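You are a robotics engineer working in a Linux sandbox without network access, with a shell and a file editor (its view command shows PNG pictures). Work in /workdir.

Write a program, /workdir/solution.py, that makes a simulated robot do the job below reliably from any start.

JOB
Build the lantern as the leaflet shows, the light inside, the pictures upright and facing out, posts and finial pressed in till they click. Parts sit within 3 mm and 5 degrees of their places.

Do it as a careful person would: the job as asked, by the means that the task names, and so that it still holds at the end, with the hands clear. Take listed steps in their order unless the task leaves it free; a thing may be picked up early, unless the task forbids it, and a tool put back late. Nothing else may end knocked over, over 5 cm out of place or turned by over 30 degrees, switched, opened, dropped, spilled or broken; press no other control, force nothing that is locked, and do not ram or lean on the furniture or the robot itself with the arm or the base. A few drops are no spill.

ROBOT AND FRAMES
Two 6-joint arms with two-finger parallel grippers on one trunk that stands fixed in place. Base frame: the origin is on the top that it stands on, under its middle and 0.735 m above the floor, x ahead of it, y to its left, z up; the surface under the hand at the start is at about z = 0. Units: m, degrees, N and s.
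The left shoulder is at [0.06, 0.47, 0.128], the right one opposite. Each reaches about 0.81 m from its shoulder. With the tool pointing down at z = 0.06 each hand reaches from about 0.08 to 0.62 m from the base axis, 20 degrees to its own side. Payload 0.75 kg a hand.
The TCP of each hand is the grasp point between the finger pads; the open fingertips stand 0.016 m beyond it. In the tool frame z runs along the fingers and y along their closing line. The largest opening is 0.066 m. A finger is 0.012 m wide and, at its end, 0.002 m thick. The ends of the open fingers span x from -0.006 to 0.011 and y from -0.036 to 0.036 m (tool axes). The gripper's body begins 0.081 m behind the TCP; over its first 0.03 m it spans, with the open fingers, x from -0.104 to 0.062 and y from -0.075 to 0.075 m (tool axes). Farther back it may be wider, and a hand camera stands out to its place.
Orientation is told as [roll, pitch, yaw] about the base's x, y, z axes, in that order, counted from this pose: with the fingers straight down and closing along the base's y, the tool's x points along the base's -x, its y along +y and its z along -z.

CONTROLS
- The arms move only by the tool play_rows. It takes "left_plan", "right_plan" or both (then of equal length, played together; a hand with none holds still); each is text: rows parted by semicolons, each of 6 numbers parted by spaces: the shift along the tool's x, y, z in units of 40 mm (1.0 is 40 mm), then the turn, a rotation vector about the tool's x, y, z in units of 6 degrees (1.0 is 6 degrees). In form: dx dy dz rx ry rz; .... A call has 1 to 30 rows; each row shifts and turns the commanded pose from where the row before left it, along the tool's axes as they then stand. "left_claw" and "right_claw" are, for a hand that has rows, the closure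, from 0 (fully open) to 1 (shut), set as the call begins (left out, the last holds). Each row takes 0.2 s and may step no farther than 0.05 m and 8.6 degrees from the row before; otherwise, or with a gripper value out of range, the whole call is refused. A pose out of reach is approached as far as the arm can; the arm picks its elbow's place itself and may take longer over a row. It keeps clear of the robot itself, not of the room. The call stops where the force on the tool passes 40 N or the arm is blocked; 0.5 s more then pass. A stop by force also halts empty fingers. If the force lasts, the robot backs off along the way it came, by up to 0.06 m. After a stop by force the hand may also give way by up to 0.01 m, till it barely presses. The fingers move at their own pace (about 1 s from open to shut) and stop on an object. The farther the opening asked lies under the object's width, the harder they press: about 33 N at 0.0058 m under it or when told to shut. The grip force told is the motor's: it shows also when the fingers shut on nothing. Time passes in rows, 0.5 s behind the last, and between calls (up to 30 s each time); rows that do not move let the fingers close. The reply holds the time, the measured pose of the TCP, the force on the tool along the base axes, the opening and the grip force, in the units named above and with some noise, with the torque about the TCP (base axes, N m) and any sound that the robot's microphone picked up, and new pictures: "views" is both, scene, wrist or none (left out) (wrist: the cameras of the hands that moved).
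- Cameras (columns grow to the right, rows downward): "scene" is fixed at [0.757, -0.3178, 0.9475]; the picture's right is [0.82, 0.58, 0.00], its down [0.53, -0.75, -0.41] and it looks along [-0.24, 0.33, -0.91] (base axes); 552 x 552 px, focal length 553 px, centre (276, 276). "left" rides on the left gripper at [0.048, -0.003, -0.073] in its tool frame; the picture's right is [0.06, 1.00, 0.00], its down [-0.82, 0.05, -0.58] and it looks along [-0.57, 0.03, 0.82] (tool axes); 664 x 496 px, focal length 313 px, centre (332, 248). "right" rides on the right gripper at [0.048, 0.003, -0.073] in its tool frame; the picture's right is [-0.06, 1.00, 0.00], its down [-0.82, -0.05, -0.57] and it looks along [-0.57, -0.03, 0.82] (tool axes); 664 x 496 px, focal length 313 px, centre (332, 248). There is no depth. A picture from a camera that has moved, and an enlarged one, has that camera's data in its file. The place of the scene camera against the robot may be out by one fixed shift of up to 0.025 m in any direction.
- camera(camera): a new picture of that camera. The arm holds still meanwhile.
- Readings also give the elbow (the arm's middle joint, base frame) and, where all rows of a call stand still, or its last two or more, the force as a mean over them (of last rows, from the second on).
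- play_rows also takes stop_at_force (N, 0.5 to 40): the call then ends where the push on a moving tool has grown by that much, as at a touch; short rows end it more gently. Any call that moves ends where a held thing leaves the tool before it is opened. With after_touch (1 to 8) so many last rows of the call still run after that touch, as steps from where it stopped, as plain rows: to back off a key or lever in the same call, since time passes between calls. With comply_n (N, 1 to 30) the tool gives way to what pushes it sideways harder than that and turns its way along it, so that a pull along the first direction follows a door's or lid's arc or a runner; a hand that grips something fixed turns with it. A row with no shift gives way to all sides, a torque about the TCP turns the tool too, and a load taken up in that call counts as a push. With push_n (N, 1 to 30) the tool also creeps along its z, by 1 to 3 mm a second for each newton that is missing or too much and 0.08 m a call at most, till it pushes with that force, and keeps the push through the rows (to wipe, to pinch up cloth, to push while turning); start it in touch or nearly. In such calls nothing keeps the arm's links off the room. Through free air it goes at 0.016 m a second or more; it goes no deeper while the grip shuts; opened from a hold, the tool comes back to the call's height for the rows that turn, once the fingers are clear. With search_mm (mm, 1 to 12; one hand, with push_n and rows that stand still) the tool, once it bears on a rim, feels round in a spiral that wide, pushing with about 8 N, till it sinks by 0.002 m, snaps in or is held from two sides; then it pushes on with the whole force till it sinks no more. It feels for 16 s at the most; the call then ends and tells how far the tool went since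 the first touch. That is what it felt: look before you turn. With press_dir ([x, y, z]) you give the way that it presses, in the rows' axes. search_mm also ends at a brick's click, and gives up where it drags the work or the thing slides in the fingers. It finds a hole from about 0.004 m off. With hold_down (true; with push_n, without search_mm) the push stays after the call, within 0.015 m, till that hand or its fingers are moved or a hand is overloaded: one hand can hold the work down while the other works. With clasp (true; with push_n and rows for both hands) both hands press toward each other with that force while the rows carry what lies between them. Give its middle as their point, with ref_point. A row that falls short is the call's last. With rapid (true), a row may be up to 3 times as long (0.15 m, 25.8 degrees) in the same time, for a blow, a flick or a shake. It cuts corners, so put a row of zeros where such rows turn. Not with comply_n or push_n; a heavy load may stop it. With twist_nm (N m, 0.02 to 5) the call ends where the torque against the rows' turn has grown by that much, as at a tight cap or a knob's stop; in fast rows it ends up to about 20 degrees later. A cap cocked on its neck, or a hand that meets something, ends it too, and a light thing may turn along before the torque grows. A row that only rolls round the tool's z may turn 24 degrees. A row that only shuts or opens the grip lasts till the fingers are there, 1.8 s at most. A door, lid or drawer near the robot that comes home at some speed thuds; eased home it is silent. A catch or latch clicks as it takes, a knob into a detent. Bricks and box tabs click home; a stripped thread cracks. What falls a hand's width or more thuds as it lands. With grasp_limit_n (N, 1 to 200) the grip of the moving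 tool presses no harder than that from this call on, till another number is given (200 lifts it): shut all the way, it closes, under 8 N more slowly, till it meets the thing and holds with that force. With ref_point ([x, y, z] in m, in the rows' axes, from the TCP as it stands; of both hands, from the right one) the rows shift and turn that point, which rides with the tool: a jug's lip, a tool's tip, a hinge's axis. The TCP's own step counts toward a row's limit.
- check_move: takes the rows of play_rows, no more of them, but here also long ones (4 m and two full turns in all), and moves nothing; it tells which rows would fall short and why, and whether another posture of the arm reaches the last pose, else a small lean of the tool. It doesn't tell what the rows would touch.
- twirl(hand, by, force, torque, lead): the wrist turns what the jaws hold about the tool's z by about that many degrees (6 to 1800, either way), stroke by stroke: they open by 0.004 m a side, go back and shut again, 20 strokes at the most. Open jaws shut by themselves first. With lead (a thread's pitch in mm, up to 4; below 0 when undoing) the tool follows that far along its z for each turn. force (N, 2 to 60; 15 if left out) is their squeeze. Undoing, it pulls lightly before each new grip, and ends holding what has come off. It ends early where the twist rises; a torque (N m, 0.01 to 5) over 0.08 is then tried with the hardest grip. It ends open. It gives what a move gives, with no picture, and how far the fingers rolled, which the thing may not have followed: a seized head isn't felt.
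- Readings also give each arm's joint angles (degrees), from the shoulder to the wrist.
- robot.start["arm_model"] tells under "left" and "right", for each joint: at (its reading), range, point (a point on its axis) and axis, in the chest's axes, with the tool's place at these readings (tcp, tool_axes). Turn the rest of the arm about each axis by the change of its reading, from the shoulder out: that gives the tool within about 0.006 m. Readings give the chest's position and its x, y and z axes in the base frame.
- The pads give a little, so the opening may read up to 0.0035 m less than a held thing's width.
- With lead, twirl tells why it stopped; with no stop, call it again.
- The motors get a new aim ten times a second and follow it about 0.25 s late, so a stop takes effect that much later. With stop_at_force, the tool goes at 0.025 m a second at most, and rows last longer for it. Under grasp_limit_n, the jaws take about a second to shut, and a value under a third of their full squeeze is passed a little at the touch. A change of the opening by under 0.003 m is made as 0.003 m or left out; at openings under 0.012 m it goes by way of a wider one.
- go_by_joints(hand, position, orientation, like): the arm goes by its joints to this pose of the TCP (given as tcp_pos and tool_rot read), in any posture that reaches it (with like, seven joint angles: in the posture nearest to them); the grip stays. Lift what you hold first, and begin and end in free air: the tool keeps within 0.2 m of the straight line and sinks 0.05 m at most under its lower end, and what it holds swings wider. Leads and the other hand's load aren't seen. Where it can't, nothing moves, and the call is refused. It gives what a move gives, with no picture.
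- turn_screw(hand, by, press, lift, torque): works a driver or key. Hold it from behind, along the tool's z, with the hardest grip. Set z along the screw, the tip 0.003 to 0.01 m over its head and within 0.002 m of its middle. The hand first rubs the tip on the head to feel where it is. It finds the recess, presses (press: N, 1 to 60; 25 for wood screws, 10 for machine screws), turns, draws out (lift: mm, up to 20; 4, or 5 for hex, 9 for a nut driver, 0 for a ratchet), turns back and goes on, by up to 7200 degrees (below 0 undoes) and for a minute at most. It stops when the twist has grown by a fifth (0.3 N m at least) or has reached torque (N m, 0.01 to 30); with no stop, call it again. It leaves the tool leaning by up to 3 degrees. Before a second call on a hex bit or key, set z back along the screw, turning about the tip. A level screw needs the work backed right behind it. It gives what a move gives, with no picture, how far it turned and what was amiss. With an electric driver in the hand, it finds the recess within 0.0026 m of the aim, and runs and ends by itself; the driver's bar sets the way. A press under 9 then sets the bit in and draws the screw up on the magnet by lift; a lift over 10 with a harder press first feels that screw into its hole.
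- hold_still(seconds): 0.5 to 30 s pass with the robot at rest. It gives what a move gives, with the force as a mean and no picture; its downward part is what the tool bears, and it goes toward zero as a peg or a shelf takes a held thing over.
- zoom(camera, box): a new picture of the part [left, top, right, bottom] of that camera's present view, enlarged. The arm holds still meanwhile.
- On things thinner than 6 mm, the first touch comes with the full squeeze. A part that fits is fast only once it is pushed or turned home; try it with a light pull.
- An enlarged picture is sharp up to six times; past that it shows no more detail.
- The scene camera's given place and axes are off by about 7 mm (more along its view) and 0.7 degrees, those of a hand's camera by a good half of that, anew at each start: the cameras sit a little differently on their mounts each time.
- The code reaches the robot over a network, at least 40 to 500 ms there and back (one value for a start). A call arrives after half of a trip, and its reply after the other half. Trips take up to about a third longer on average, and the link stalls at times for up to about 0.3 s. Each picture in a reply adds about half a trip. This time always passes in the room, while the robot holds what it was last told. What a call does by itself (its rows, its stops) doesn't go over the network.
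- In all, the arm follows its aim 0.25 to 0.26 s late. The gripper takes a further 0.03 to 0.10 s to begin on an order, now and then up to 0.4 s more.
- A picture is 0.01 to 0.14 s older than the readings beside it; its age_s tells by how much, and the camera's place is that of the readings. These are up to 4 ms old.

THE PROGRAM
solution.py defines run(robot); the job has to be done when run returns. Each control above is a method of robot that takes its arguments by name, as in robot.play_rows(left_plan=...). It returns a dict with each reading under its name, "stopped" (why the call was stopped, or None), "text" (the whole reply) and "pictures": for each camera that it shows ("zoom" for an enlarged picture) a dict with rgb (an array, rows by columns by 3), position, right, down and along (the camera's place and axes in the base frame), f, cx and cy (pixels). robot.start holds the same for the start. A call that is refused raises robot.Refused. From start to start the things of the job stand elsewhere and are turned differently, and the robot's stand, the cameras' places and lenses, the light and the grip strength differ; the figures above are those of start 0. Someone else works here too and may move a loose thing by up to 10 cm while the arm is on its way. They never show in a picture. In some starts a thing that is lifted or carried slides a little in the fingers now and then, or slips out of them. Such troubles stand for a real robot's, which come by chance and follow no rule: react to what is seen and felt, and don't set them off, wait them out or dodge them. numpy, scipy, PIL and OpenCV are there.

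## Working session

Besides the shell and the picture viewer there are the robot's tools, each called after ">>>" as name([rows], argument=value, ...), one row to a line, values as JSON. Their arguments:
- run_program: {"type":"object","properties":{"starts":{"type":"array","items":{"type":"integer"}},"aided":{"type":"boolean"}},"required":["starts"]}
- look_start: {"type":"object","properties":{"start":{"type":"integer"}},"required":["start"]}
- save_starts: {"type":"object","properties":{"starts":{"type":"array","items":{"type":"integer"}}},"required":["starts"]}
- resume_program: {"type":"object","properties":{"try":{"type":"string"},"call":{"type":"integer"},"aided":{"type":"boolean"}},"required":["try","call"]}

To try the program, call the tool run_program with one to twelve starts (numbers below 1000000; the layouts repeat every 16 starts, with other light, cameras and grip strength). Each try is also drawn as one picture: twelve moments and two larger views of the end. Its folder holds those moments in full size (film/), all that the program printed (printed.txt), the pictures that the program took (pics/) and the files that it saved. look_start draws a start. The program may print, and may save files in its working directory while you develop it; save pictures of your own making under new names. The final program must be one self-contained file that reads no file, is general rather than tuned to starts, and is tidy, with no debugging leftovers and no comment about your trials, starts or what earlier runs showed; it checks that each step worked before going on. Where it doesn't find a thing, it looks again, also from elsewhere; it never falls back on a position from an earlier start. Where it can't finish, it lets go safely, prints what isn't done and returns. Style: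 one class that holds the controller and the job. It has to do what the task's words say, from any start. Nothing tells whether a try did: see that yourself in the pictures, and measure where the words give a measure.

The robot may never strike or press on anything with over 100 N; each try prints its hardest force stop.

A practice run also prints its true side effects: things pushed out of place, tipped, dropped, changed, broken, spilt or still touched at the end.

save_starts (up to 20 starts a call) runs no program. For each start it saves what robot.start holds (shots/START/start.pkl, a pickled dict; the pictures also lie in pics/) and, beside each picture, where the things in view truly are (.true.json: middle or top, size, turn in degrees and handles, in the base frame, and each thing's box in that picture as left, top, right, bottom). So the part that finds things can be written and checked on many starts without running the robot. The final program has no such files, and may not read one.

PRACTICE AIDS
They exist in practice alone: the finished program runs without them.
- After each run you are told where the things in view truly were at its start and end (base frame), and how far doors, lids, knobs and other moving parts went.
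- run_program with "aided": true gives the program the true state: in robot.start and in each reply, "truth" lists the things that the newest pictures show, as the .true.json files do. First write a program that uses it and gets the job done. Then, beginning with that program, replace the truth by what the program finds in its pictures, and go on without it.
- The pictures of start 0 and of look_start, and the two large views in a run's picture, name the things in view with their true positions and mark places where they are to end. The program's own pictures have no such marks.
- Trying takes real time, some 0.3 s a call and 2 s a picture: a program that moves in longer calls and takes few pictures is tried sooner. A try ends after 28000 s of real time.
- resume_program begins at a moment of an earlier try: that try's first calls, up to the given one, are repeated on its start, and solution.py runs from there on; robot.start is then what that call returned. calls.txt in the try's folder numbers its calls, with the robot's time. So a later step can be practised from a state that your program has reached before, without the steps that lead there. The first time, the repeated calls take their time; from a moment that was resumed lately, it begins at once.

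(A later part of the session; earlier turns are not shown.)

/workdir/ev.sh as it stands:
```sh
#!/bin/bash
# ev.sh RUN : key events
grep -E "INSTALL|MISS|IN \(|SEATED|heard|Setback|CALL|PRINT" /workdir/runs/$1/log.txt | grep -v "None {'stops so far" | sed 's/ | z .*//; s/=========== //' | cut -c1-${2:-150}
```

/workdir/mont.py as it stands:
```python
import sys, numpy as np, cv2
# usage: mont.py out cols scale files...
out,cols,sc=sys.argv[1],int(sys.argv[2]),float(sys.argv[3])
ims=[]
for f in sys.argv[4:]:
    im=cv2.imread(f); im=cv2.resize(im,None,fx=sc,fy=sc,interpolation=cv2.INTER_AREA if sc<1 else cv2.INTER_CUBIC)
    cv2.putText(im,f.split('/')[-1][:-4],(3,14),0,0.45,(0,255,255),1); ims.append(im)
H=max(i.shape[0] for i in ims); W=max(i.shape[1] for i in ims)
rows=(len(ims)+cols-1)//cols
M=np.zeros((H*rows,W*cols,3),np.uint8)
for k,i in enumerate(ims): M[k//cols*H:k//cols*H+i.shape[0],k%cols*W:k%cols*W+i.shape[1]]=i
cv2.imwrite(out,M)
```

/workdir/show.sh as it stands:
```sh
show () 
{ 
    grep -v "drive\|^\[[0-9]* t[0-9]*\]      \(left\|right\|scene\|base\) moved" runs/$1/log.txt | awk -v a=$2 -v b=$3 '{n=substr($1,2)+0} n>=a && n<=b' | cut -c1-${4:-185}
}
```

>>> run_program(starts=[47,48,49,50,51,52,53,54,55,56,57,58])

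```text
start 47: the program ran to its end; ended at 882 s after 643 calls; force stops 0; side effects: none; picture: runs/029_start47/film.png
truly, at the start (base frame, m): light puck middle [0.631, -0.028, 0.024], turned -178.0 degrees; picture panel middle [0.557, 0.058, 0.051], turned 90.0 degrees; picture panel middle [0.557, 0.16, 0.051], turned 90.0 degrees; picture panel middle [0.472, 0.058, 0.051], turned 90.0 degrees; picture panel middle [0.472, 0.16, 0.051], turned 90.0 degrees; lantern roof middle [0.522, -0.352, 0.03], turned -16.0 degrees; corner post middle [0.555, -0.195, 0.061], turned 90.0 degrees; corner post middle [0.555, -0.265, 0.061], turned 90.0 degrees; corner post middle [0.477, -0.195, 0.061], turned 90.0 degrees; corner post middle [0.477, -0.265, 0.061], turned 90.0 degrees; finial middle [0.561, 0.225, 0.02], turned -155.0 degrees
truly, at the end (base frame, m): picture panel middle [0.465, -0.036, 0.069], turned -180.0 degrees; picture panel middle [0.465, -0.112, 0.069], turned 0.0 degrees; picture panel middle [0.503, -0.074, 0.069], turned 90.0 degrees; lantern roof middle [0.464, -0.074, 0.128], turned 90.0 degrees; corner post middle [0.503, -0.112, 0.068], turned 91.0 degrees; corner post middle [0.427, -0.112, 0.068], turned 91.0 degrees; corner post middle [0.503, -0.036, 0.068], turned 90.0 degrees; corner post middle [0.427, -0.036, 0.068], turned -90.0 degrees; finial middle [0.464, -0.074, 0.156], turned 88.0 degrees
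The lantern is built.
real 1577 s, cpu 167 s

start 48: the program ran to its end; ended at 799 s after 616 calls; force stops 0; side effects: none; picture: runs/029_start48/film.png
truly, at the start (base frame, m): light puck middle [0.58, -0.067, 0.028], turned 23.0 degrees; picture panel middle [0.557, 0.058, 0.051], turned 90.0 degrees; picture panel middle [0.557, 0.16, 0.051], turned 90.0 degrees; picture panel middle [0.472, 0.058, 0.051], turned 90.0 degrees; picture panel middle [0.472, 0.16, 0.051], turned 90.0 degrees; lantern roof middle [0.389, -0.36, 0.03], turned -33.0 degrees; corner post middle [0.555, -0.195, 0.061], turned 90.0 degrees; corner post middle [0.555, -0.265, 0.061], turned 90.0 degrees; corner post middle [0.477, -0.195, 0.061], turned 90.0 degrees; corner post middle [0.477, -0.265, 0.061], turned 90.0 degrees; finial middle [0.479, 0.244, 0.012], turned 75.0 degrees; leaflet middle [0.2, -0.1, 0.133], turned 90.0 degrees; lantern base middle [0.47, -0.07, 0.02], turned 90.0 degrees; lantern kit board middle [0.47, -0.07, 0.013], turned 90.0 degrees
truly, at the end (base frame, m): picture panel middle [0.501, -0.073, 0.069], turned 91.0 degrees; picture panel middle [0.464, -0.112, 0.069], turned 1.0 degrees; picture panel middle [0.462, -0.037, 0.069], turned -179.0 degrees; lantern roof middle [0.463, -0.074, 0.128], turned 92.0 degrees; corner post middle [0.425, -0.038, 0.068], turned -179.0 degrees; corner post middle [0.427, -0.114, 0.068], turned 92.0 degrees; corner post middle [0.501, -0.036, 0.068], turned 91.0 degrees; corner post middle [0.503, -0.112, 0.068], turned -89.0 degrees; finial middle [0.463, -0.074, 0.156], turned -168.0 degrees; leaflet middle [0.2, -0.1, 0.133], turned 90.0 degrees
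The lantern is built.
real 1418 s, cpu 144 s

start 49: the program ran to its end; ended at 185 s after 111 calls; force stops 0; side effects: none; picture: runs/029_start49/film.png
truly, at the start (base frame, m): light puck middle [0.647, 0.041, 0.017], turned 152.0 degrees; picture panel middle [0.557, 0.008, 0.051], turned 90.0 degrees; picture panel middle [0.557, 0.11, 0.051], turned 90.0 degrees; picture panel middle [0.472, 0.008, 0.051], turned 90.0 degrees; picture panel middle [0.472, 0.11, 0.051], turned 90.0 degrees; lantern roof middle [0.38, -0.315, 0.03], turned 90.0 degrees; corner post middle [0.555, -0.245, 0.061], turned 90.0 degrees; corner post middle [0.555, -0.315, 0.061], turned 90.0 degrees; corner post middle [0.477, -0.245, 0.061], turned 90.0 degrees; corner post middle [0.477, -0.315, 0.061], turned 90.0 degrees; finial middle [0.431, -0.218, 0.02], turned -33.0 degrees; leaflet middle [0.186, -0.109, 0.133], turned 91.0 degrees; lantern base middle [0.47, -0.12, 0.02], turned 90.0 degrees; lantern kit board middle [0.47, -0.12, 0.013], turned 90.0 degrees
truly, at the end (base frame, m): light puck middle [0.647, 0.041, 0.017], turned 152.0 degrees; picture panel middle [0.557, 0.008, 0.051], turned 90.0 degrees; picture panel middle [0.557, 0.11, 0.051], turned 90.0 degrees; picture panel middle [0.472, 0.008, 0.051], turned 90.0 degrees; picture panel middle [0.472, 0.11, 0.051], turned 90.0 degrees; lantern roof middle [0.38, -0.315, 0.03], turned 90.0 degrees; corner post middle [0.555, -0.245, 0.061], turned 90.0 degrees; corner post middle [0.555, -0.315, 0.061], turned 90.0 degrees; corner post middle [0.477, -0.245, 0.061], turned 90.0 degrees; corner post middle [0.477, -0.315, 0.061], turned 90.0 degrees; finial middle [0.431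, -0.218, 0.02], turned -33.0 degrees; leaflet middle [0.186, -0.109, 0.133], turned 91.0 degrees; lantern base middle [0.47, -0.12, 0.02], turned 90.0 degrees; lantern kit board middle [0.47, -0.12, 0.013], turned 90.0 degrees
Setback: the fingers missed the puck.
Setback: no grip brings the puck to its place.
Setback: no grip brings the puck to its place.
Setback: no grip brings the puck to its place.
Setback: no grip brings the puck to its place.
Setback: no grip brings the puck to its place.
Setback: no grip brings the puck to its place.
Setback: no grip brings the puck to its place.
Giving up: the puck could not be put in.
Not done: 1 x puck not in place, 4 x post not in place, 4 x panel not in place, 1 x roof not in place, 1 x finial not in place.
real 343 s, cpu 69 s

start 50: the program ran to its end; ended at 961 s after 647 calls; force stops 0; side effects: none; picture: runs/029_start50/film.png
truly, at the start (base frame, m): light puck middle [0.638, -0.032, 0.023], turned -43.0 degrees; picture panel middle [0.557, 0.058, 0.051], turned 90.0 degrees; picture panel middle [0.557, 0.16, 0.051], turned 90.0 degrees; picture panel middle [0.472, 0.058, 0.051], turned 90.0 degrees; picture panel middle [0.472, 0.16, 0.051], turned 90.0 degrees; lantern roof middle [0.38, -0.265, 0.03], turned 90.0 degrees; corner post middle [0.555, -0.195, 0.061], turned 90.0 degrees; corner post middle [0.555, -0.265, 0.061], turned 90.0 degrees; corner post middle [0.477, -0.195, 0.061], turned 90.0 degrees; corner post middle [0.477, -0.265, 0.061], turned 90.0 degrees; finial middle [0.337, 0.089, 0.02], turned -74.0 degrees; leaflet middle [0.166, -0.08, 0.133], turned 92.0 degrees; lantern base middle [0.47, -0.07, 0.02], turned 90.0 degrees; lantern kit board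 middle [0.47, -0.07, 0.013], turned 90.0 degrees
truly, at the end (base frame, m): picture panel middle [0.507, -0.07, 0.069], turned 91.0 degrees; picture panel middle [0.469, -0.108, 0.069], turned 1.0 degrees; picture panel middle [0.431, -0.071, 0.069], turned -89.0 degrees; lantern roof middle [0.468, -0.07, 0.128], turned -89.0 degrees; corner post middle [0.43, -0.033, 0.068], turned -180.0 degrees; corner post middle [0.431, -0.109, 0.068], turned 91.0 degrees; corner post middle [0.506, -0.032, 0.068], turned 1.0 degrees; corner post middle [0.507, -0.108, 0.068], turned -179.0 degrees; finial middle [0.468, -0.07, 0.156], turned 176.0 degrees
The lantern is built.
real 1624 s, cpu 166 s

start 51: the program ran to its end; ended at 1082 s after 634 calls; force stops 0; side effects: none; picture: runs/029_start51/film.png
truly, at the start (base frame, m): light puck middle [0.592, -0.068, 0.028], turned 162.0 degrees; picture panel middle [0.557, 0.058, 0.051], turned 90.0 degrees; picture panel middle [0.557, 0.16, 0.051], turned 90.0 degrees; picture panel middle [0.472, 0.058, 0.051], turned 90.0 degrees; picture panel middle [0.472, 0.16, 0.051], turned 90.0 degrees; lantern roof middle [0.498, -0.361, 0.03], turned -155.0 degrees; corner post middle [0.555, -0.195, 0.061], turned 90.0 degrees; corner post middle [0.555, -0.265, 0.061], turned 90.0 degrees; corner post middle [0.477, -0.195, 0.061], turned 90.0 degrees; corner post middle [0.477, -0.265, 0.061], turned 90.0 degrees; finial middle [0.393, 0.225, 0.02], turned 132.0 degrees
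truly, at the end (base frame, m): picture panel middle [0.463, -0.033, 0.069], turned -178.0 degrees; picture panel middle [0.502, -0.07, 0.069], turned 92.0 degrees; lantern roof middle [0.464, -0.072, 0.128], turned -88.0 degrees; corner post middle [0.425, -0.035, 0.068], turned -179.0 degrees; corner post middle [0.501, -0.032, 0.068], turned 2.0 degrees; corner post middle [0.504, -0.108, 0.068], turned 92.0 degrees; finial middle [0.464, -0.072, 0.156], turned 164.0 degrees
The lantern is built.
real 1756 s, cpu 155 s

start 52: the program ran to its end; ended at 940 s after 624 calls; force stops 0; side effects: none; picture: runs/029_start52/film.png
truly, at the start (base frame, m): light puck middle [0.595, 0.002, 0.028], turned -98.0 degrees; picture panel middle [0.557, 0.108, 0.051], turned 90.0 degrees; picture panel middle [0.557, 0.21, 0.051], turned 90.0 degrees; picture panel middle [0.472, 0.108, 0.051], turned 90.0 degrees; picture panel middle [0.472, 0.21, 0.051], turned 90.0 degrees; lantern roof middle [0.452, -0.312, 0.03], turned -33.0 degrees; corner post middle [0.555, -0.145, 0.061], turned 90.0 degrees; corner post middle [0.555, -0.215, 0.061], turned 90.0 degrees; corner post middle [0.477, -0.145, 0.061], turned 90.0 degrees; corner post middle [0.477, -0.215, 0.061], turned 90.0 degrees; finial middle [0.39, -0.06, 0.02], turned -25.0 degrees; leaflet middle [0.194, -0.047, 0.133], turned 86.0 degrees; lantern base middle [0.47, -0.02, 0.02], turned 90.0 degrees; lantern kit board middle [0.47, -0.02, 0.013], turned 90.0 degrees
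truly, at the end (base frame, m): picture panel middle [0.465, 0.018, 0.069], turned -179.0 degrees; picture panel middle [0.503, -0.02, 0.069], turned 91.0 degrees; picture panel middle [0.428, -0.021, 0.069], turned -89.0 degrees; lantern roof middle [0.465, -0.021, 0.128], turned 91.0 degrees; corner post middle [0.504, -0.058, 0.068], turned 92.0 degrees; corner post middle [0.428, -0.059, 0.068], turned -179.0 degrees; corner post middle [0.503, 0.018, 0.068], turned 91.0 degrees; corner post middle [0.427, 0.017, 0.068], turned 91.0 degrees; finial middle [0.465, -0.021, 0.156], turned -131.0 degrees
The lantern is built.
real 1577 s, cpu 184 s

start 53: the program ran to its end; ended at 1217 s after 679 calls; force stops 0; side effects: none; picture: runs/029_start53/film.png
truly, at the start (base frame, m): light puck middle [0.333, -0.216, 0.028], turned -173.0 degrees; picture panel middle [0.557, 0.008, 0.051], turned 90.0 degrees; picture panel middle [0.557, 0.11, 0.051], turned 90.0 degrees; picture panel middle [0.472, 0.008, 0.051], turned 90.0 degrees; picture panel middle [0.472, 0.11, 0.051], turned 90.0 degrees; lantern roof middle [0.38, -0.315, 0.03], turned 90.0 degrees; corner post middle [0.555, -0.245, 0.061], turned 90.0 degrees; corner post middle [0.555, -0.315, 0.061], turned 90.0 degrees; corner post middle [0.477, -0.245, 0.061], turned 90.0 degrees; corner post middle [0.477, -0.315, 0.061], turned 90.0 degrees; finial middle [0.322, 0.038, 0.02], turned 127.0 degrees
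truly, at the end (base frame, m): picture panel middle [0.462, -0.159, 0.069], turned 0.0 degrees; picture panel middle [0.5, -0.121, 0.069], turned 90.0 degrees; picture panel middle [0.424, -0.121, 0.069], turned -90.0 degrees; lantern roof middle [0.462, -0.12, 0.128], turned -90.0 degrees; corner post middle [0.424, -0.159, 0.068], turned 90.0 degrees; corner post middle [0.424, -0.083, 0.068], turned -180.0 degrees; corner post middle [0.5, -0.083, 0.068], turned 0.0 degrees; corner post middle [0.5, -0.159, 0.068], turned -90.0 degrees; finial middle [0.462, -0.12, 0.156], turned 168.0 degrees; lantern base middle [0.462, -0.121, 0.02], turned 90.0 degrees; lantern kit board middle [0.47, -0.12, 0.013], turned 90.0 degrees; leaflet middle [0.174, -0.099, 0.133], turned 89.0 degrees
Setback: the puck caught on the rim.
Setback: the fingers missed the panel.
Setback: the fingers missed the panel.
The lantern is built.
real 1983 s, cpu 185 s

start 54: the program ran to its end; ended at 926 s after 673 calls; force stops 0; side effects: none; picture: runs/029_start54/film.png
truly, at the start (base frame, m): light puck middle [0.538, -0.259, 0.028], turned -43.0 degrees; picture panel middle [0.557, 0.158, 0.051], turned 90.0 degrees; picture panel middle [0.557, 0.26, 0.051], turned 90.0 degrees; picture panel middle [0.472, 0.158, 0.051], turned 90.0 degrees; picture panel middle [0.472, 0.26, 0.051], turned 90.0 degrees; lantern roof middle [0.373, -0.098, 0.03], turned -95.0 degrees; corner post middle [0.555, -0.095, 0.061], turned 90.0 degrees; corner post middle [0.555, -0.165, 0.061], turned 90.0 degrees; corner post middle [0.477, -0.095, 0.061], turned 90.0 degrees; corner post middle [0.477, -0.165, 0.061], turned 90.0 degrees; finial middle [0.601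, 0.217, 0.02], turned 65.0 degrees; leaflet middle [0.177, 0.01, 0.133], turned 88.0 degrees; lantern base middle [0.47, 0.03, 0.02], turned 90.0 degrees; lantern kit board middle [0.47, 0.03, 0.013], turned 90.0 degrees
truly, at the end (base frame, m): picture panel middle [0.502, 0.024, 0.069], turned 90.0 degrees; picture panel middle [0.465, 0.063, 0.069], turned 180.0 degrees; picture panel middle [0.464, -0.013, 0.069], turned 0.0 degrees; lantern roof middle [0.464, 0.025, 0.128], turned 0.0 degrees; corner post middle [0.426, 0.063, 0.068], turned 180.0 degrees; corner post middle [0.426, -0.013, 0.068], turned 179.0 degrees; corner post middle [0.502, 0.063, 0.068], turned -180.0 degrees; corner post middle [0.502, -0.013, 0.068], turned 90.0 degrees; finial middle [0.464, 0.025, 0.156], turned 88.0 degrees
Setback: the roof is not where it was.
Setback: the right arm was stopped in row 8 (right hand): the held thing left the tool; the commanded pose is now the measured one.
The lantern is built.
real 1576 s, cpu 159 s

start 55: the program ran to its end; ended at 1130 s after 677 calls; force stops 1, the hardest at 40 N; side effects: none; picture: runs/029_start55/film.png
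truly, at the start (base frame, m): light puck middle [0.638, -0.24, 0.023], turned -171.0 degrees; picture panel middle [0.557, 0.058, 0.051], turned 90.0 degrees; picture panel middle [0.557, 0.16, 0.051], turned 90.0 degrees; picture panel middle [0.472, 0.058, 0.051], turned 90.0 degrees; picture panel middle [0.472, 0.16, 0.051], turned 90.0 degrees; lantern roof middle [0.376, -0.231, 0.03], turned 75.0 degrees; corner post middle [0.555, -0.195, 0.061], turned 90.0 degrees; corner post middle [0.555, -0.265, 0.061], turned 90.0 degrees; corner post middle [0.477, -0.195, 0.061], turned 90.0 degrees; corner post middle [0.477, -0.265, 0.061], turned 90.0 degrees; finial middle [0.462, 0.254, 0.009], turned 36.0 degrees
truly, at the end (base frame, m): picture panel middle [0.501, -0.076, 0.069], turned 92.0 degrees; picture panel middle [0.462, -0.04, 0.069], turned -178.0 degrees; lantern roof middle [0.463, -0.078, 0.128], turned -178.0 degrees; corner post middle [0.424, -0.041, 0.068], turned -178.0 degrees; corner post middle [0.426, -0.117, 0.068], turned 92.0 degrees; corner post middle [0.5, -0.038, 0.068], turned 2.0 degrees; corner post middle [0.502, -0.114, 0.068], turned -177.0 degrees; finial middle [0.463, -0.078, 0.156], turned -153.0 degrees
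Setback: the finial has not clicked.
The lantern is built.
real 1799 s, cpu 156 s

start 56: the program ran to its end; ended at 1111 s after 628 calls; force stops 0; side effects: none; picture: runs/029_start56/film.png
truly, at the start (base frame, m): light puck middle [0.522, -0.355, 0.028], turned -38.0 degrees; picture panel middle [0.557, 0.058, 0.051], turned 90.0 degrees; picture panel middle [0.557, 0.16, 0.051], turned 90.0 degrees; picture panel middle [0.472, 0.058, 0.051], turned 90.0 degrees; picture panel middle [0.472, 0.16, 0.051], turned 90.0 degrees; lantern roof middle [0.38, -0.265, 0.03], turned 90.0 degrees; corner post middle [0.555, -0.195, 0.061], turned 90.0 degrees; corner post middle [0.555, -0.265, 0.061], turned 90.0 degrees; corner post middle [0.477, -0.195, 0.061], turned 90.0 degrees; corner post middle [0.477, -0.265, 0.061], turned 90.0 degrees; finial middle [0.421, -0.149, 0.02], turned -98.0 degrees
truly, at the end (base frame, m): picture panel middle [0.465, -0.037, 0.069], turned 179.0 degrees; picture panel middle [0.502, -0.075, 0.069], turned 89.0 degrees; picture panel middle [0.464, -0.113, 0.069], turned -1.0 degrees; picture panel middle [0.426, -0.074, 0.069], turned -91.0 degrees; lantern roof middle [0.464, -0.075, 0.128], turned -91.0 degrees; corner post middle [0.427, -0.036, 0.068], turned 178.0 degrees; corner post middle [0.426, -0.112, 0.068], turned 89.0 degrees; corner post middle [0.503, -0.038, 0.068], turned -1.0 degrees; corner post middle [0.502, -0.114, 0.068], turned 179.0 degrees; finial middle [0.464, -0.075, 0.156], turned -111.0 degrees
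The lantern is built.
real 1847 s, cpu 201 s

start 57: the program ran to its end; ended at 1167 s after 654 calls; force stops 0; side effects: none; picture: runs/029_start57/film.png
truly, at the start (base frame, m): light puck middle [0.359, 0.003, 0.028], turned 102.0 degrees; picture panel middle [0.557, 0.058, 0.051], turned 90.0 degrees; picture panel middle [0.557, 0.16, 0.051], turned 90.0 degrees; picture panel middle [0.472, 0.058, 0.051], turned 90.0 degrees; picture panel middle [0.472, 0.16, 0.051], turned 90.0 degrees; lantern roof middle [0.543, -0.346, 0.03], turned 2.0 degrees; corner post middle [0.555, -0.195, 0.061], turned 90.0 degrees; corner post middle [0.555, -0.265, 0.061], turned 90.0 degrees; corner post middle [0.477, -0.195, 0.061], turned 90.0 degrees; corner post middle [0.477, -0.265, 0.061], turned 90.0 degrees; finial middle [0.652, 0.122, 0.009], turned 174.0 degrees; leaflet middle [0.194, -0.042, 0.133], turned 88.0 degrees; lantern base middle [0.47, -0.07, 0.02], turned 90.0 degrees; lantern kit board middle [0.47, -0.07, 0.013], turned 90.0 degrees
truly, at the end (base frame, m): picture panel middle [0.501, -0.069, 0.069], turned 91.0 degrees; picture panel middle [0.463, -0.108, 0.069], turned 1.0 degrees; picture panel middle [0.462, -0.032, 0.069], turned -179.0 degrees; lantern roof middle [0.462, -0.071, 0.128], turned 91.0 degrees; corner post middle [0.501, -0.107, 0.068], turned 92.0 degrees; corner post middle [0.426, -0.109, 0.068], turned 91.0 degrees; corner post middle [0.5, -0.031, 0.068], turned 91.0 degrees; corner post middle [0.424, -0.033, 0.068], turned -88.0 degrees; finial middle [0.462, -0.071, 0.156], turned -89.0 degrees
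The lantern is built.
real 1925 s, cpu 196 s

start 58: the program ran to its end; ended at 994 s after 680 calls; force stops 0; side effects: none; picture: runs/029_start58/film.png
truly, at the start (base frame, m): light puck middle [0.356, -0.009, 0.028], turned -139.0 degrees; picture panel middle [0.557, 0.058, 0.051], turned 90.0 degrees; picture panel middle [0.557, 0.16, 0.051], turned 90.0 degrees; picture panel middle [0.472, 0.058, 0.051], turned 90.0 degrees; picture panel middle [0.472, 0.16, 0.051], turned 90.0 degrees; lantern roof middle [0.469, -0.359, 0.03], turned 172.0 degrees; corner post middle [0.555, -0.195, 0.061], turned 90.0 degrees; corner post middle [0.555, -0.265, 0.061], turned 90.0 degrees; corner post middle [0.477, -0.195, 0.061], turned 90.0 degrees; corner post middle [0.477, -0.265, 0.061], turned 90.0 degrees; finial middle [0.641, -0.054, 0.009], turned 120.0 degrees; leaflet middle [0.179, -0.045, 0.133], turned 89.0 degrees; lantern base middle [0.47, -0.07, 0.02], turned 90.0 degrees; lantern kit board middle [0.47, -0.07, 0.013], turned 90.0 degrees
truly, at the end (base frame, m): picture panel middle [0.464, -0.035, 0.069], turned -179.0 degrees; picture panel middle [0.503, -0.073, 0.069], turned 91.0 degrees; lantern roof middle [0.464, -0.073, 0.128], turned -89.0 degrees; corner post middle [0.426, -0.036, 0.068], turned -179.0 degrees; corner post middle [0.427, -0.112, 0.068], turned 91.0 degrees; corner post middle [0.502, -0.034, 0.068], turned 1.0 degrees; corner post middle [0.503, -0.11, 0.068], turned 91.0 degrees; finial middle [0.464, -0.073, 0.156], turned -93.0 degrees
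Setback: the puck is not where it was.
The lantern is built.
real 1697 s, cpu 174 s
```

```bash
cd /workdir && cp -r src src_029; . ./show.sh; show 029_start49 16 72 170 | head -70; ls runs/029_start49/ov | tail -12
```

```text
[16 t11] recognise #1 roof 1 [ 0.39 -0.31  0.03] 0.82 [387.5 -308.9 15.1 | z -0.01 0.00 1.00 y -0.01 1.00 -0.00]
[16 t11] > spot puck [ns,ns]
[17 t11] recognise #2 puck 1 [ 0.44 -0.21  0.03] 0.44 [444.1 -225.9 14.8 | z -0.11 0.52 0.85 y -0.88 0.34 -0.33]
[18 t11] recognise #3 puck 1 [0.66 0.04 0.03] 0.78 [651.6 48.6 9.0 | z 0.09 -0.08 0.99 y 0.87 -0.48 -0.12]
[18 t11] > spot finial [ns,ns]
[19 t11] recognise #4 finial 1 [ 0.44 -0.21  0.03] 0.99 [431.9 -219.3 22.5 | z 0.53 0.85 -0.02 y -0.84 0.53 0.10]
[19 t11] > travel left [444.2 56.3 211.0 | z -0.00 -0.64 -0.77 y 1.00 -0.00 0.00]
[21 t25] measure #5 left:0.93/255 lantern 0.97/76
[21 t25] > travel right [444.2 -283.7 211.0 | z -0.00 0.64 -0.77 y -1.00 0.00 0.00]
[23 t29] measure #6 right:0.91/226 lantern 0.97/73
[24 t29] glance base 0.99/159
[25 t29] glance puck 0.78/94
[26 t29] glance roof 0.82/166
[27 t29] glance finial 0.99/51
[27 t29] > study puck
[27 t29] > watch left [651.6  42.6  36.8]
[27 t29] > travel left [620.0 146.4 87.3 | z 0.18 -0.90 -0.40 y -0.21 0.37 -0.91]
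[30 t38] measure #7 left:0.81/100 lantern 0.00/0
[32 t38] recognise #8 puck 2 [0.65 0.04 0.04] 0.60 [648.5 44.5 20.4 | z 0.30 -0.19 0.94 y 0.83 0.54 -0.15]
[32 t38] > study roof
[32 t38] > watch right [ 384.7 -312.7   25.1]
[32 t38] > travel right [387.7 -394.8 109.2 | z 0.00 0.62 -0.79 y -1.00 0.00 0.00]
[35 t44] measure #9 right:0.66/332 lantern 0.85/21
[37 t44] recognise #10 roof 2 [ 0.39 -0.31  0.03] 0.86 [384.1 -312.9 13.8 | z 0.00 0.01 1.00 y -0.00 1.00 -0.01]
[37 t44] > study finial
[37 t44] > watch right [ 434.5 -214.6   22.3]
[37 t44] > travel right [396.2 -368.9 120.5 | z 0.19 0.72 -0.67 y -0.97 0.26 0.00]
[40 t49] measure #11 right:0.82/375 lantern 0.87/30
[42 t49] recognise #12 finial 2 [ 0.43 -0.21  0.02] 0.89 [428.7 -223.2 21.2 | z 0.53 0.85 -0.01 y -0.84 0.53 0.10]
[42 t49] CHECKPOINT puck 42
[42 t49] =========== INSTALL puck [-0.0 -0.0 -10.0 | z 0.00 0.00 1.00 y 0.00 1.00 0.00]
[42 t49]   plan puck left 11.6 
[42 t49] > take left puck [-9.1 -2.4 27.2 | z 0.88 0.23 -0.42 y -0.26 0.97 -0.00]
[42 t49] > reach_for left puck [-9.1 -2.4 27.2 | z 0.88 0.23 -0.42 y -0.26 0.97 -0.00]
[42 t49] > travel left [650.2 45.4 89.2 | z 0.49 -0.51 -0.71 y 0.67 0.74 -0.06] left_claw=0.09091
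[45 t69] measure #13 left:0.72/129 scene:0.82/152 lantern 0.00/0
[45 t69]      puck moved (-0.3 0.2 2.3 | 2.0 2.1 -0.2) sd (0.2 1.4 0.7 | 0.5 0.4 0.2) sup 0.61/158 [648.2 44.7 22.7 | z 0.33 -0.23 0.92 y 0.82 0.55 -0.16]
[45 t69] > glide left [651.0 44.6 65.4 | z 0.46 -0.48 -0.75 y 0.67 0.74 -0.06]
[48 t72] measure #14 left:0.65/147 scene:0.80/135 lantern 0.00/0
[48 t72]      puck moved (-0.1 0.0 -0.2 | 0.3 0.1 -0.1) sd (0.2 0.6 0.5 | 0.4 0.5 0.2) sup 0.56/172 [648.1 44.7 22.5 | z 0.33 -0.23 0.91 y 0.82 0.54 -0.16]
[48 t72] > glide left [650.9 44.4 51.2 | z 0.46 -0.48 -0.75 y 0.68 0.73 -0.06]
[49 t74] > glide left [650.9 44.4 51.2 | z 0.46 -0.48 -0.75 y 0.68 0.73 -0.06]
[50 t76] > glide left [650.9 44.4 51.2 | z 0.46 -0.48 -0.75 y 0.68 0.73 -0.06]
[53 t80]   claw left 0.0 -> 0.0 25.5
[54 t82]   claw left 60.0 -> 60.4 0.1
[54 t82] > glide left [630.5 63.8 84.4 | z 0.44 -0.48 -0.76 y 0.68 0.73 -0.07]
[55 t84] PRINT Setback: the fingers missed the puck.
[55 t84] > recover
[55 t84] > travel left [359.8 470.0 257.9 | z 0.00 0.00 -1.00 y 0.00 1.00 0.00]
[57 t92] > travel right [360.2 -470.0 257.9 | z 0.00 0.00 -1.00 y 0.00 1.00 0.00]
[59 t97] glance base 0.99/160
[60 t97] glance roof 0.86/182
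[61 t97] glance finial 0.99/52
[61 t97] > spot puck <generator object LanternBuilder.search_views at 0x7f62142a0040>
[64 t97] recognise #15 puck 1 [0.65 0.04 0.03] 0.77 [648.6 44.6 7.8 | z 0.10 -0.07 0.99 y 0.02 1.00 0.07]
[64 t97] > study puck
[64 t97] > watch left [651.3  42.6  35.6]
[64 t97] > travel left [619.7 146.4 86.1 | z 0.18 -0.90 -0.40 y -0.21 0.37 -0.91]
[67 t106] measure #16 left:0.78/93 lantern 0.00/0
[69 t106] recognise #17 puck 2 [0.65 0.04 0.04] 0.63 [647.0 45.4 18.5 | z 0.35 -0.23 0.91 y 0.81 0.55 -0.18]
[69 t106] CHECKPOINT puck 69
[69 t106] =========== INSTALL puck [-0.0 -0.0 -10.0 | z 0.00 0.00 1.00 y 0.00 1.00 0.00]
[69 t106]   plan puck None
[69 t106] PRINT Setback: no grip brings the puck to its place.
[69 t106] > recover
[69 t106] > travel left [359.8 470.0 257.9 | z 0.00 0.00 -1.00 y 0.00 1.00 0.00]
[70 t118] > travel right [360.2 -470.0 257.9 | z 0.00 0.00 -1.00 y 0.00 1.00 0.00]
[72 t119] glance base 0.99/160
010_1_scene_roof.jpg
011_0_right_m.jpg
012_0_right_finial.jpg
012_1_scene_finial.jpg
013_0_left_m.jpg
013_1_scene_m.jpg
014_0_left_m.jpg
014_1_scene_m.jpg
015_0_scene_puck.jpg
016_0_left_m.jpg
017_0_left_puck.jpg
017_1_scene_puck.jpg
```

```bash
cd /workdir && python3 mont.py v/m.png 3 0.75 runs/029_start49/ov/00[378]_* runs/029_start49/ov/014_*; grep "left moved" runs/029_start49/log.txt | head
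```

```text
[21 t25]      left moved (-0.4 1.1 -7.9 | 2.1 -3.3 -0.6) sd (0.7 0.5 0.5 | 0.1 0.1 0.1)
[23 t29]      left moved (0.4 0.1 0.1 | -0.0 0.0 -0.0) sd (0.6 0.7 0.8 | 0.1 0.1 0.1)
[30 t38]      left moved (-0.2 -11.3 0.5 | 0.1 -0.2 -0.5) sd (1.0 1.5 0.6 | 0.5 0.9 0.2)
[45 t69]      left moved (2.6 0.4 -4.7 | 0.8 -1.0 0.0) sd (0.3 1.5 0.9 | 0.4 0.3 0.1)
[48 t72]      left moved (0.3 -0.1 2.0 | 0.1 0.0 -0.1) sd (0.2 0.7 0.6 | 0.4 0.3 0.1)
[67 t106]      left moved (-0.2 -0.3 0.0 | 0.1 0.1 0.0) sd (0.7 1.4 0.5 | 0.4 0.6 0.2)
```

View /workdir/v/m.png

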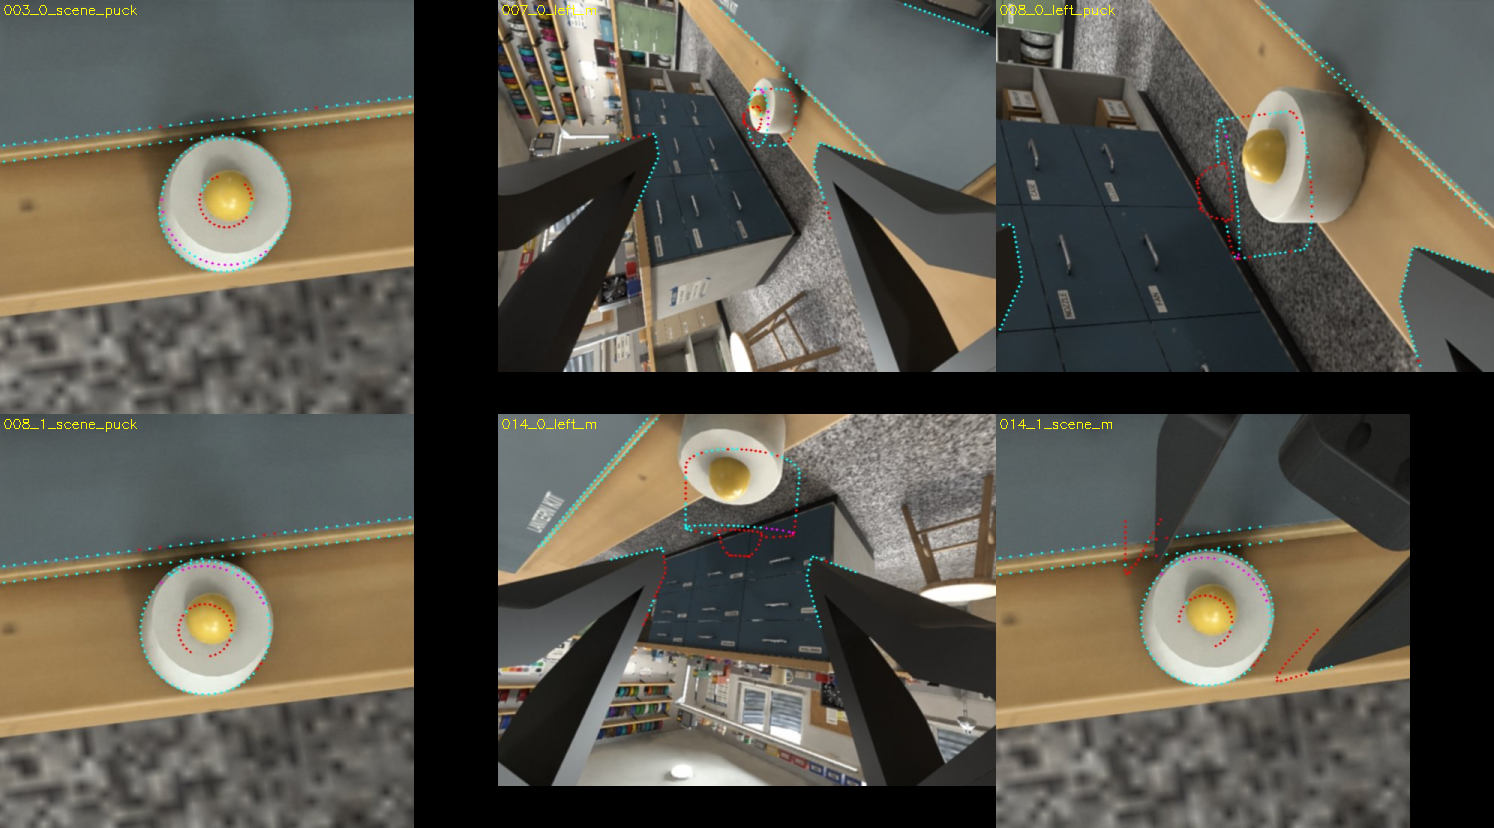

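```bash
cd /workdir && grep -n "Setback" runs/029_start5[345]/log.txt | cut -c1-140; ./ev.sh 029_start53 110 | head -24; . ./show.sh; n=$(grep -m1 "missed the panel" runs/029_start53/log.txt | sed 's/\[\([0-9]*\) .*/\1/'); show 029_start53 $((n-22)) $n 175
```

```text
runs/029_start53/log.txt:138:[79 t140] PRINT Setback: the puck caught on the rim.
runs/029_start53/log.txt:725:[404 t728] PRINT Setback: the fingers missed the panel.
runs/029_start53/log.txt:763:[425 t768] PRINT Setback: the fingers missed the panel.
runs/029_start54/log.txt:957:[531 t728] PRINT Setback: the roof is not where it was.
runs/029_start54/log.txt:997:[554 t767] PRINT Setback: the right arm was stopped in row 8 (right hand): the held thing left the tool; the co
runs/029_start55/log.txt:1141:[633 t1054] PRINT Setback: the finial has not clicked.
[41 t64] INSTALL puck [-0.0 -0.0 -10.0
[65 t119]    MISS (1.0 -2.3 -3.6 | -0.6 0.1 -0.1)
[69 t124]    MISS (-1.6 0.6 1.0 | 0.2 0.2 -0.1)
[73 t130]    MISS (-0.3 0.4 0.8 | -0.1 0.2 0.3)
[79 t140]    IN (-1.5 -0.1 5.4 | -0.1 4.0 0.1)
[79 t140] PRINT Setback: the puck caught on the rim.
[84 t151] INSTALL puck [-0.0 -0.0 -10.0
[95 t174]    MISS (-0.5 0.1 1.0 | 0.5 -0.3 0.1)
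[99 t180]    MISS (-0.3 0.1 -0.6 | -0.1 -0.0 -0.0)
[105 t190]    IN (-1.2 0.5 0.8 | 0.1 1.7 0.1)
[111 t198]    SEATED (-0.8 0.6 0.4 | 0.8 1.2 -0.0)
[117 t198] INSTALL post [38.0 38.0 0.0
[142 t260]    MISS (0.2 0.3 0.9 | 0.2 0.2 -0.2)
[148 t269]    IN (-0.1 0.2 1.8 | -1.0 -1.0 0.0)
[151 t278] CALL play_rows None {'heard': 'snap'} []
[158 t285]    SEATED (0.1 0.0 0.0 | 0.1 -0.0 -0.2)
[161 t285] INSTALL post [38.0 -38.0 0.0
[185 t335]    MISS (-0.4 -1.3 1.7 | -0.3 -0.2 -0.0)
[189 t341]    MISS (1.0 0.9 -1.5 | 0.2 -0.0 0.4)
[193 t347]    MISS (-0.4 -0.1 0.4 | 0.2 0.1 -0.1)
[199 t358]    IN (-0.2 -0.2 1.2 | 0.0 -0.1 -0.3)
[201 t365] CALL play_rows None {'heard': 'snap'} []
[208 t371]    SEATED (-0.0 0.0 0.1 | 0.0 0.0 -0.1)
[211 t371] INSTALL post [-38.0 38.0 0.0
[383 t687]   claw left 0.0 -> 2.0 27.0
[383 t687] > glide left [471.0 148.7 91.2 | z -0.03 -0.86 -0.50 y -1.00 -0.01 0.08] step=0.008
[386 t689] measure #78 left:0.91/287 scene:0.74/291 lantern 0.90/31
[386 t689]      panel moved (-0.5 -0.1 0.1 | 0.6 1.1 -1.7) sd (0.8 0.2 0.7 | 0.2 0.8 0.2) sup 0.61/142 [467.9 112.6 45.2 | z 0.10 0.02 1.00 y -0.04 1.00 -0.01]
[386 t689]   plan panel left 3.1 relay
[386 t689] > hand_over left right [0.0 3.5 81.0 | z 0.00 0.00 -1.00 y -1.00 0.00 0.00]
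[386 t689] > travel left [360.1 84.5 235.5 | z 0.18 0.00 -0.98 y -0.96 -0.19 -0.18]
[390 t700]    WIDE panel 2 0.73
[390 t700] measure #79 left:0.89/283 scene:0.80/173 lantern 0.00/0
[390 t700]      panel moved (-1.0 0.5 -9.3 | -1.3 -19.1 0.7) sd (0.4 0.2 0.6 | 0.2 0.5 0.2) sup 0.74/148 [362.5 107.0 193.0 | z 0.17 -0.95 0.25 y -0.21 0.21 0.95]
[390 t700] > reach_for right panel [0.0 3.5 81.0 | z 0.00 0.00 -1.00 y -1.00 0.00 0.00]
[390 t700] > travel right [382.9 -7.5 226.4 | z -0.17 0.95 -0.25 y -0.96 -0.22 -0.17] right_claw=0.7121
[395 t712] measure #80 left:0.87/280 right:0.90/73 scene:0.85/226 lantern 0.00/0
[395 t712]      panel moved (0.8 -0.2 -0.6 | 0.1 -0.9 0.3) sd (0.4 0.2 0.5 | 0.2 0.5 0.2) sup 0.77/224 [362.6 106.3 193.9 | z 0.17 -0.96 0.23 y -0.21 0.19 0.96]
[395 t712] > glide right [378.2 16.0 219.4 | z -0.17 0.96 -0.23 y -0.96 -0.21 -0.17]
[399 t717] measure #81 left:0.87/278 right:0.94/61 scene:0.83/195 lantern 0.00/0
[399 t717]      panel moved (0.2 -0.1 -0.1 | 0.3 -0.7 0.6) sd (0.3 0.2 0.4 | 0.1 0.4 0.2) sup 0.79/201 [362.8 106.0 194.2 | z 0.16 -0.96 0.22 y -0.21 0.18 0.96]
[399 t717] > glide right [375.2 28.7 215.2 | z -0.16 0.96 -0.22 y -0.96 -0.20 -0.17]
[402 t724]   claw right 0.0 -> 0.0 20.8
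[403 t726]   claw right 19.0 -> 19.0 0.2
[403 t726] > glide right [381.8 -10.3 224.6 | z -0.17 0.96 -0.22 y -0.96 -0.21 -0.18]
[404 t728] PRINT Setback: the fingers missed the panel.
[404 t728] > recover
[404 t728] > travel right [359.9 -469.9 257.9 | z 0.00 0.00 -1.00 y 0.00 1.00 0.00]
```

```bash
cd /workdir && . ./show.sh; show 029_start53 404 455 165 | grep -v "glide\|travel\|glance"; python3 mont.py v/m.png 4 0.6 runs/029_start53/ov/07[89]_* runs/029_start53/ov/081_*
```

```text
[404 t728] PRINT Setback: the fingers missed the panel.
[404 t728] > recover
[408 t734] CHECKPOINT panel 408
[408 t734] =========== INSTALL panel [-38.0 0.0 0.0 | z 0.00 0.00 1.00 y -0.00 -1.00 0.00]
[408 t734]   plan panel left 2.5 relay
[408 t734] > hand_over left right [0.0 6.5 79.7 | z -0.00 -0.26 -0.97 y -1.00 0.00 0.00]
[412 t742] measure #82 left:0.88/326 scene:0.92/183 lantern 0.89/168
[412 t742]      panel moved (0.2 -0.1 -0.4 | 0.2 -0.3 -0.1) sd (0.2 0.1 0.3 | 0.1 0.3 0.2) sup 0.82/133 [402.0 -1.0 164.3 | z -0.43 -0.52 0.74 y 0.22 0.73 0.64]
[412 t742] > reach_for right panel [0.0 6.5 79.7 | z -0.00 -0.26 -0.97 y -1.00 0.00 0.00]
[416 t751] measure #83 left:0.92/328 right:0.95/413 scene:0.92/181 lantern 0.94/239
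[416 t751]      panel moved (0.4 -0.4 -0.4 | -0.1 -0.6 0.7) sd (0.3 0.2 0.3 | 0.1 0.3 0.2) sup 0.84/203 [402.5 -1.4 165.7 | z -0.44 -0.52 0.73 y 0.22 0.73 0.65]
[420 t757] measure #84 left:0.89/323 right:0.93/281 scene:0.92/181 lantern 0.90/213
[420 t757]      panel moved (-0.2 0.1 0.1 | 0.0 -0.0 -0.1) sd (0.2 0.1 0.3 | 0.1 0.3 0.1) sup 0.82/182 [402.5 -1.5 166.0 | z -0.44 -0.52 0.73 y 0.22 0.73 0.65]
[423 t764]   claw right 0.0 -> 0.0 21.4
[424 t766]   claw right 19.0 -> 19.0 0.1
[425 t768] PRINT Setback: the fingers missed the panel.
[425 t768] > recover
[430 t777] > spot finial <generator object LanternBuilder.search_views at 0x7f8cd69d0040>
[437 t789] recognise #85 finial 1 [0.32 0.04 0.03] 0.89 [328.8 41.9 25.4 | z -0.83 -0.49 -0.28 y 0.51 -0.86 0.00]
[437 t789] > study finial
[437 t789] > watch right [320.6  37.   22.6]
[440 t800] measure #86 right:0.86/213 lantern 0.98/98
[442 t800] recognise #87 finial 2 [0.32 0.04 0.02] 0.92 [327.1 43.7 20.0 | z -0.80 -0.59 -0.00 y 0.59 -0.80 -0.02]
[442 t800] CHECKPOINT panel 442
[442 t800] =========== INSTALL panel [-38.0 0.0 0.0 | z 0.00 0.00 1.00 y -0.00 -1.00 0.00]
[442 t800]   plan panel left 2.5 relay
[442 t800] > hand_over left right [0.0 6.5 79.7 | z -0.00 -0.26 -0.97 y -1.00 0.00 0.00]
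[446 t815]    WIDE panel 1 0.95
[446 t815] measure #88 left:0.98/229 scene:0.97/231 lantern 0.98/123
[446 t815]      panel moved (-18.7 0.2 12.3 | 0.0 3.7 -0.5) sd (0.2 0.1 0.3 | 0.1 0.2 0.1) sup 0.95/150 [390.8 34.6 147.2 | z 0.01 -0.84 0.54 y -0.25 0.52 0.82]
[446 t815] > reach_for right panel [0.0 6.5 79.7 | z -0.00 -0.26 -0.97 y -1.00 0.00 0.00]
[450 t823] measure #89 left:0.98/220 right:0.98/251 scene:0.97/214 lantern 0.96/112
[450 t823]      panel moved (-0.0 -0.1 -0.1 | -0.0 0.0 0.1) sd (0.2 0.1 0.3 | 0.1 0.2 0.1) sup 0.98/216 [390.7 34.7 147.7 | z 0.01 -0.84 0.54 y -0.25 0.52 0.82]
[454 t828] measure #90 left:0.95/226 right:0.98/192 scene:0.98/193 lantern 0.92/115
[454 t828]      panel moved (0.1 0.0 -0.0 | -0.0 -0.0 0.0) sd (0.2 0.1 0.3 | 0.1 0.2 0.1) sup 0.96/195 [390.7 34.6 148.0 | z 0.01 -0.84 0.54 y -0.25 0.52 0.82]
```

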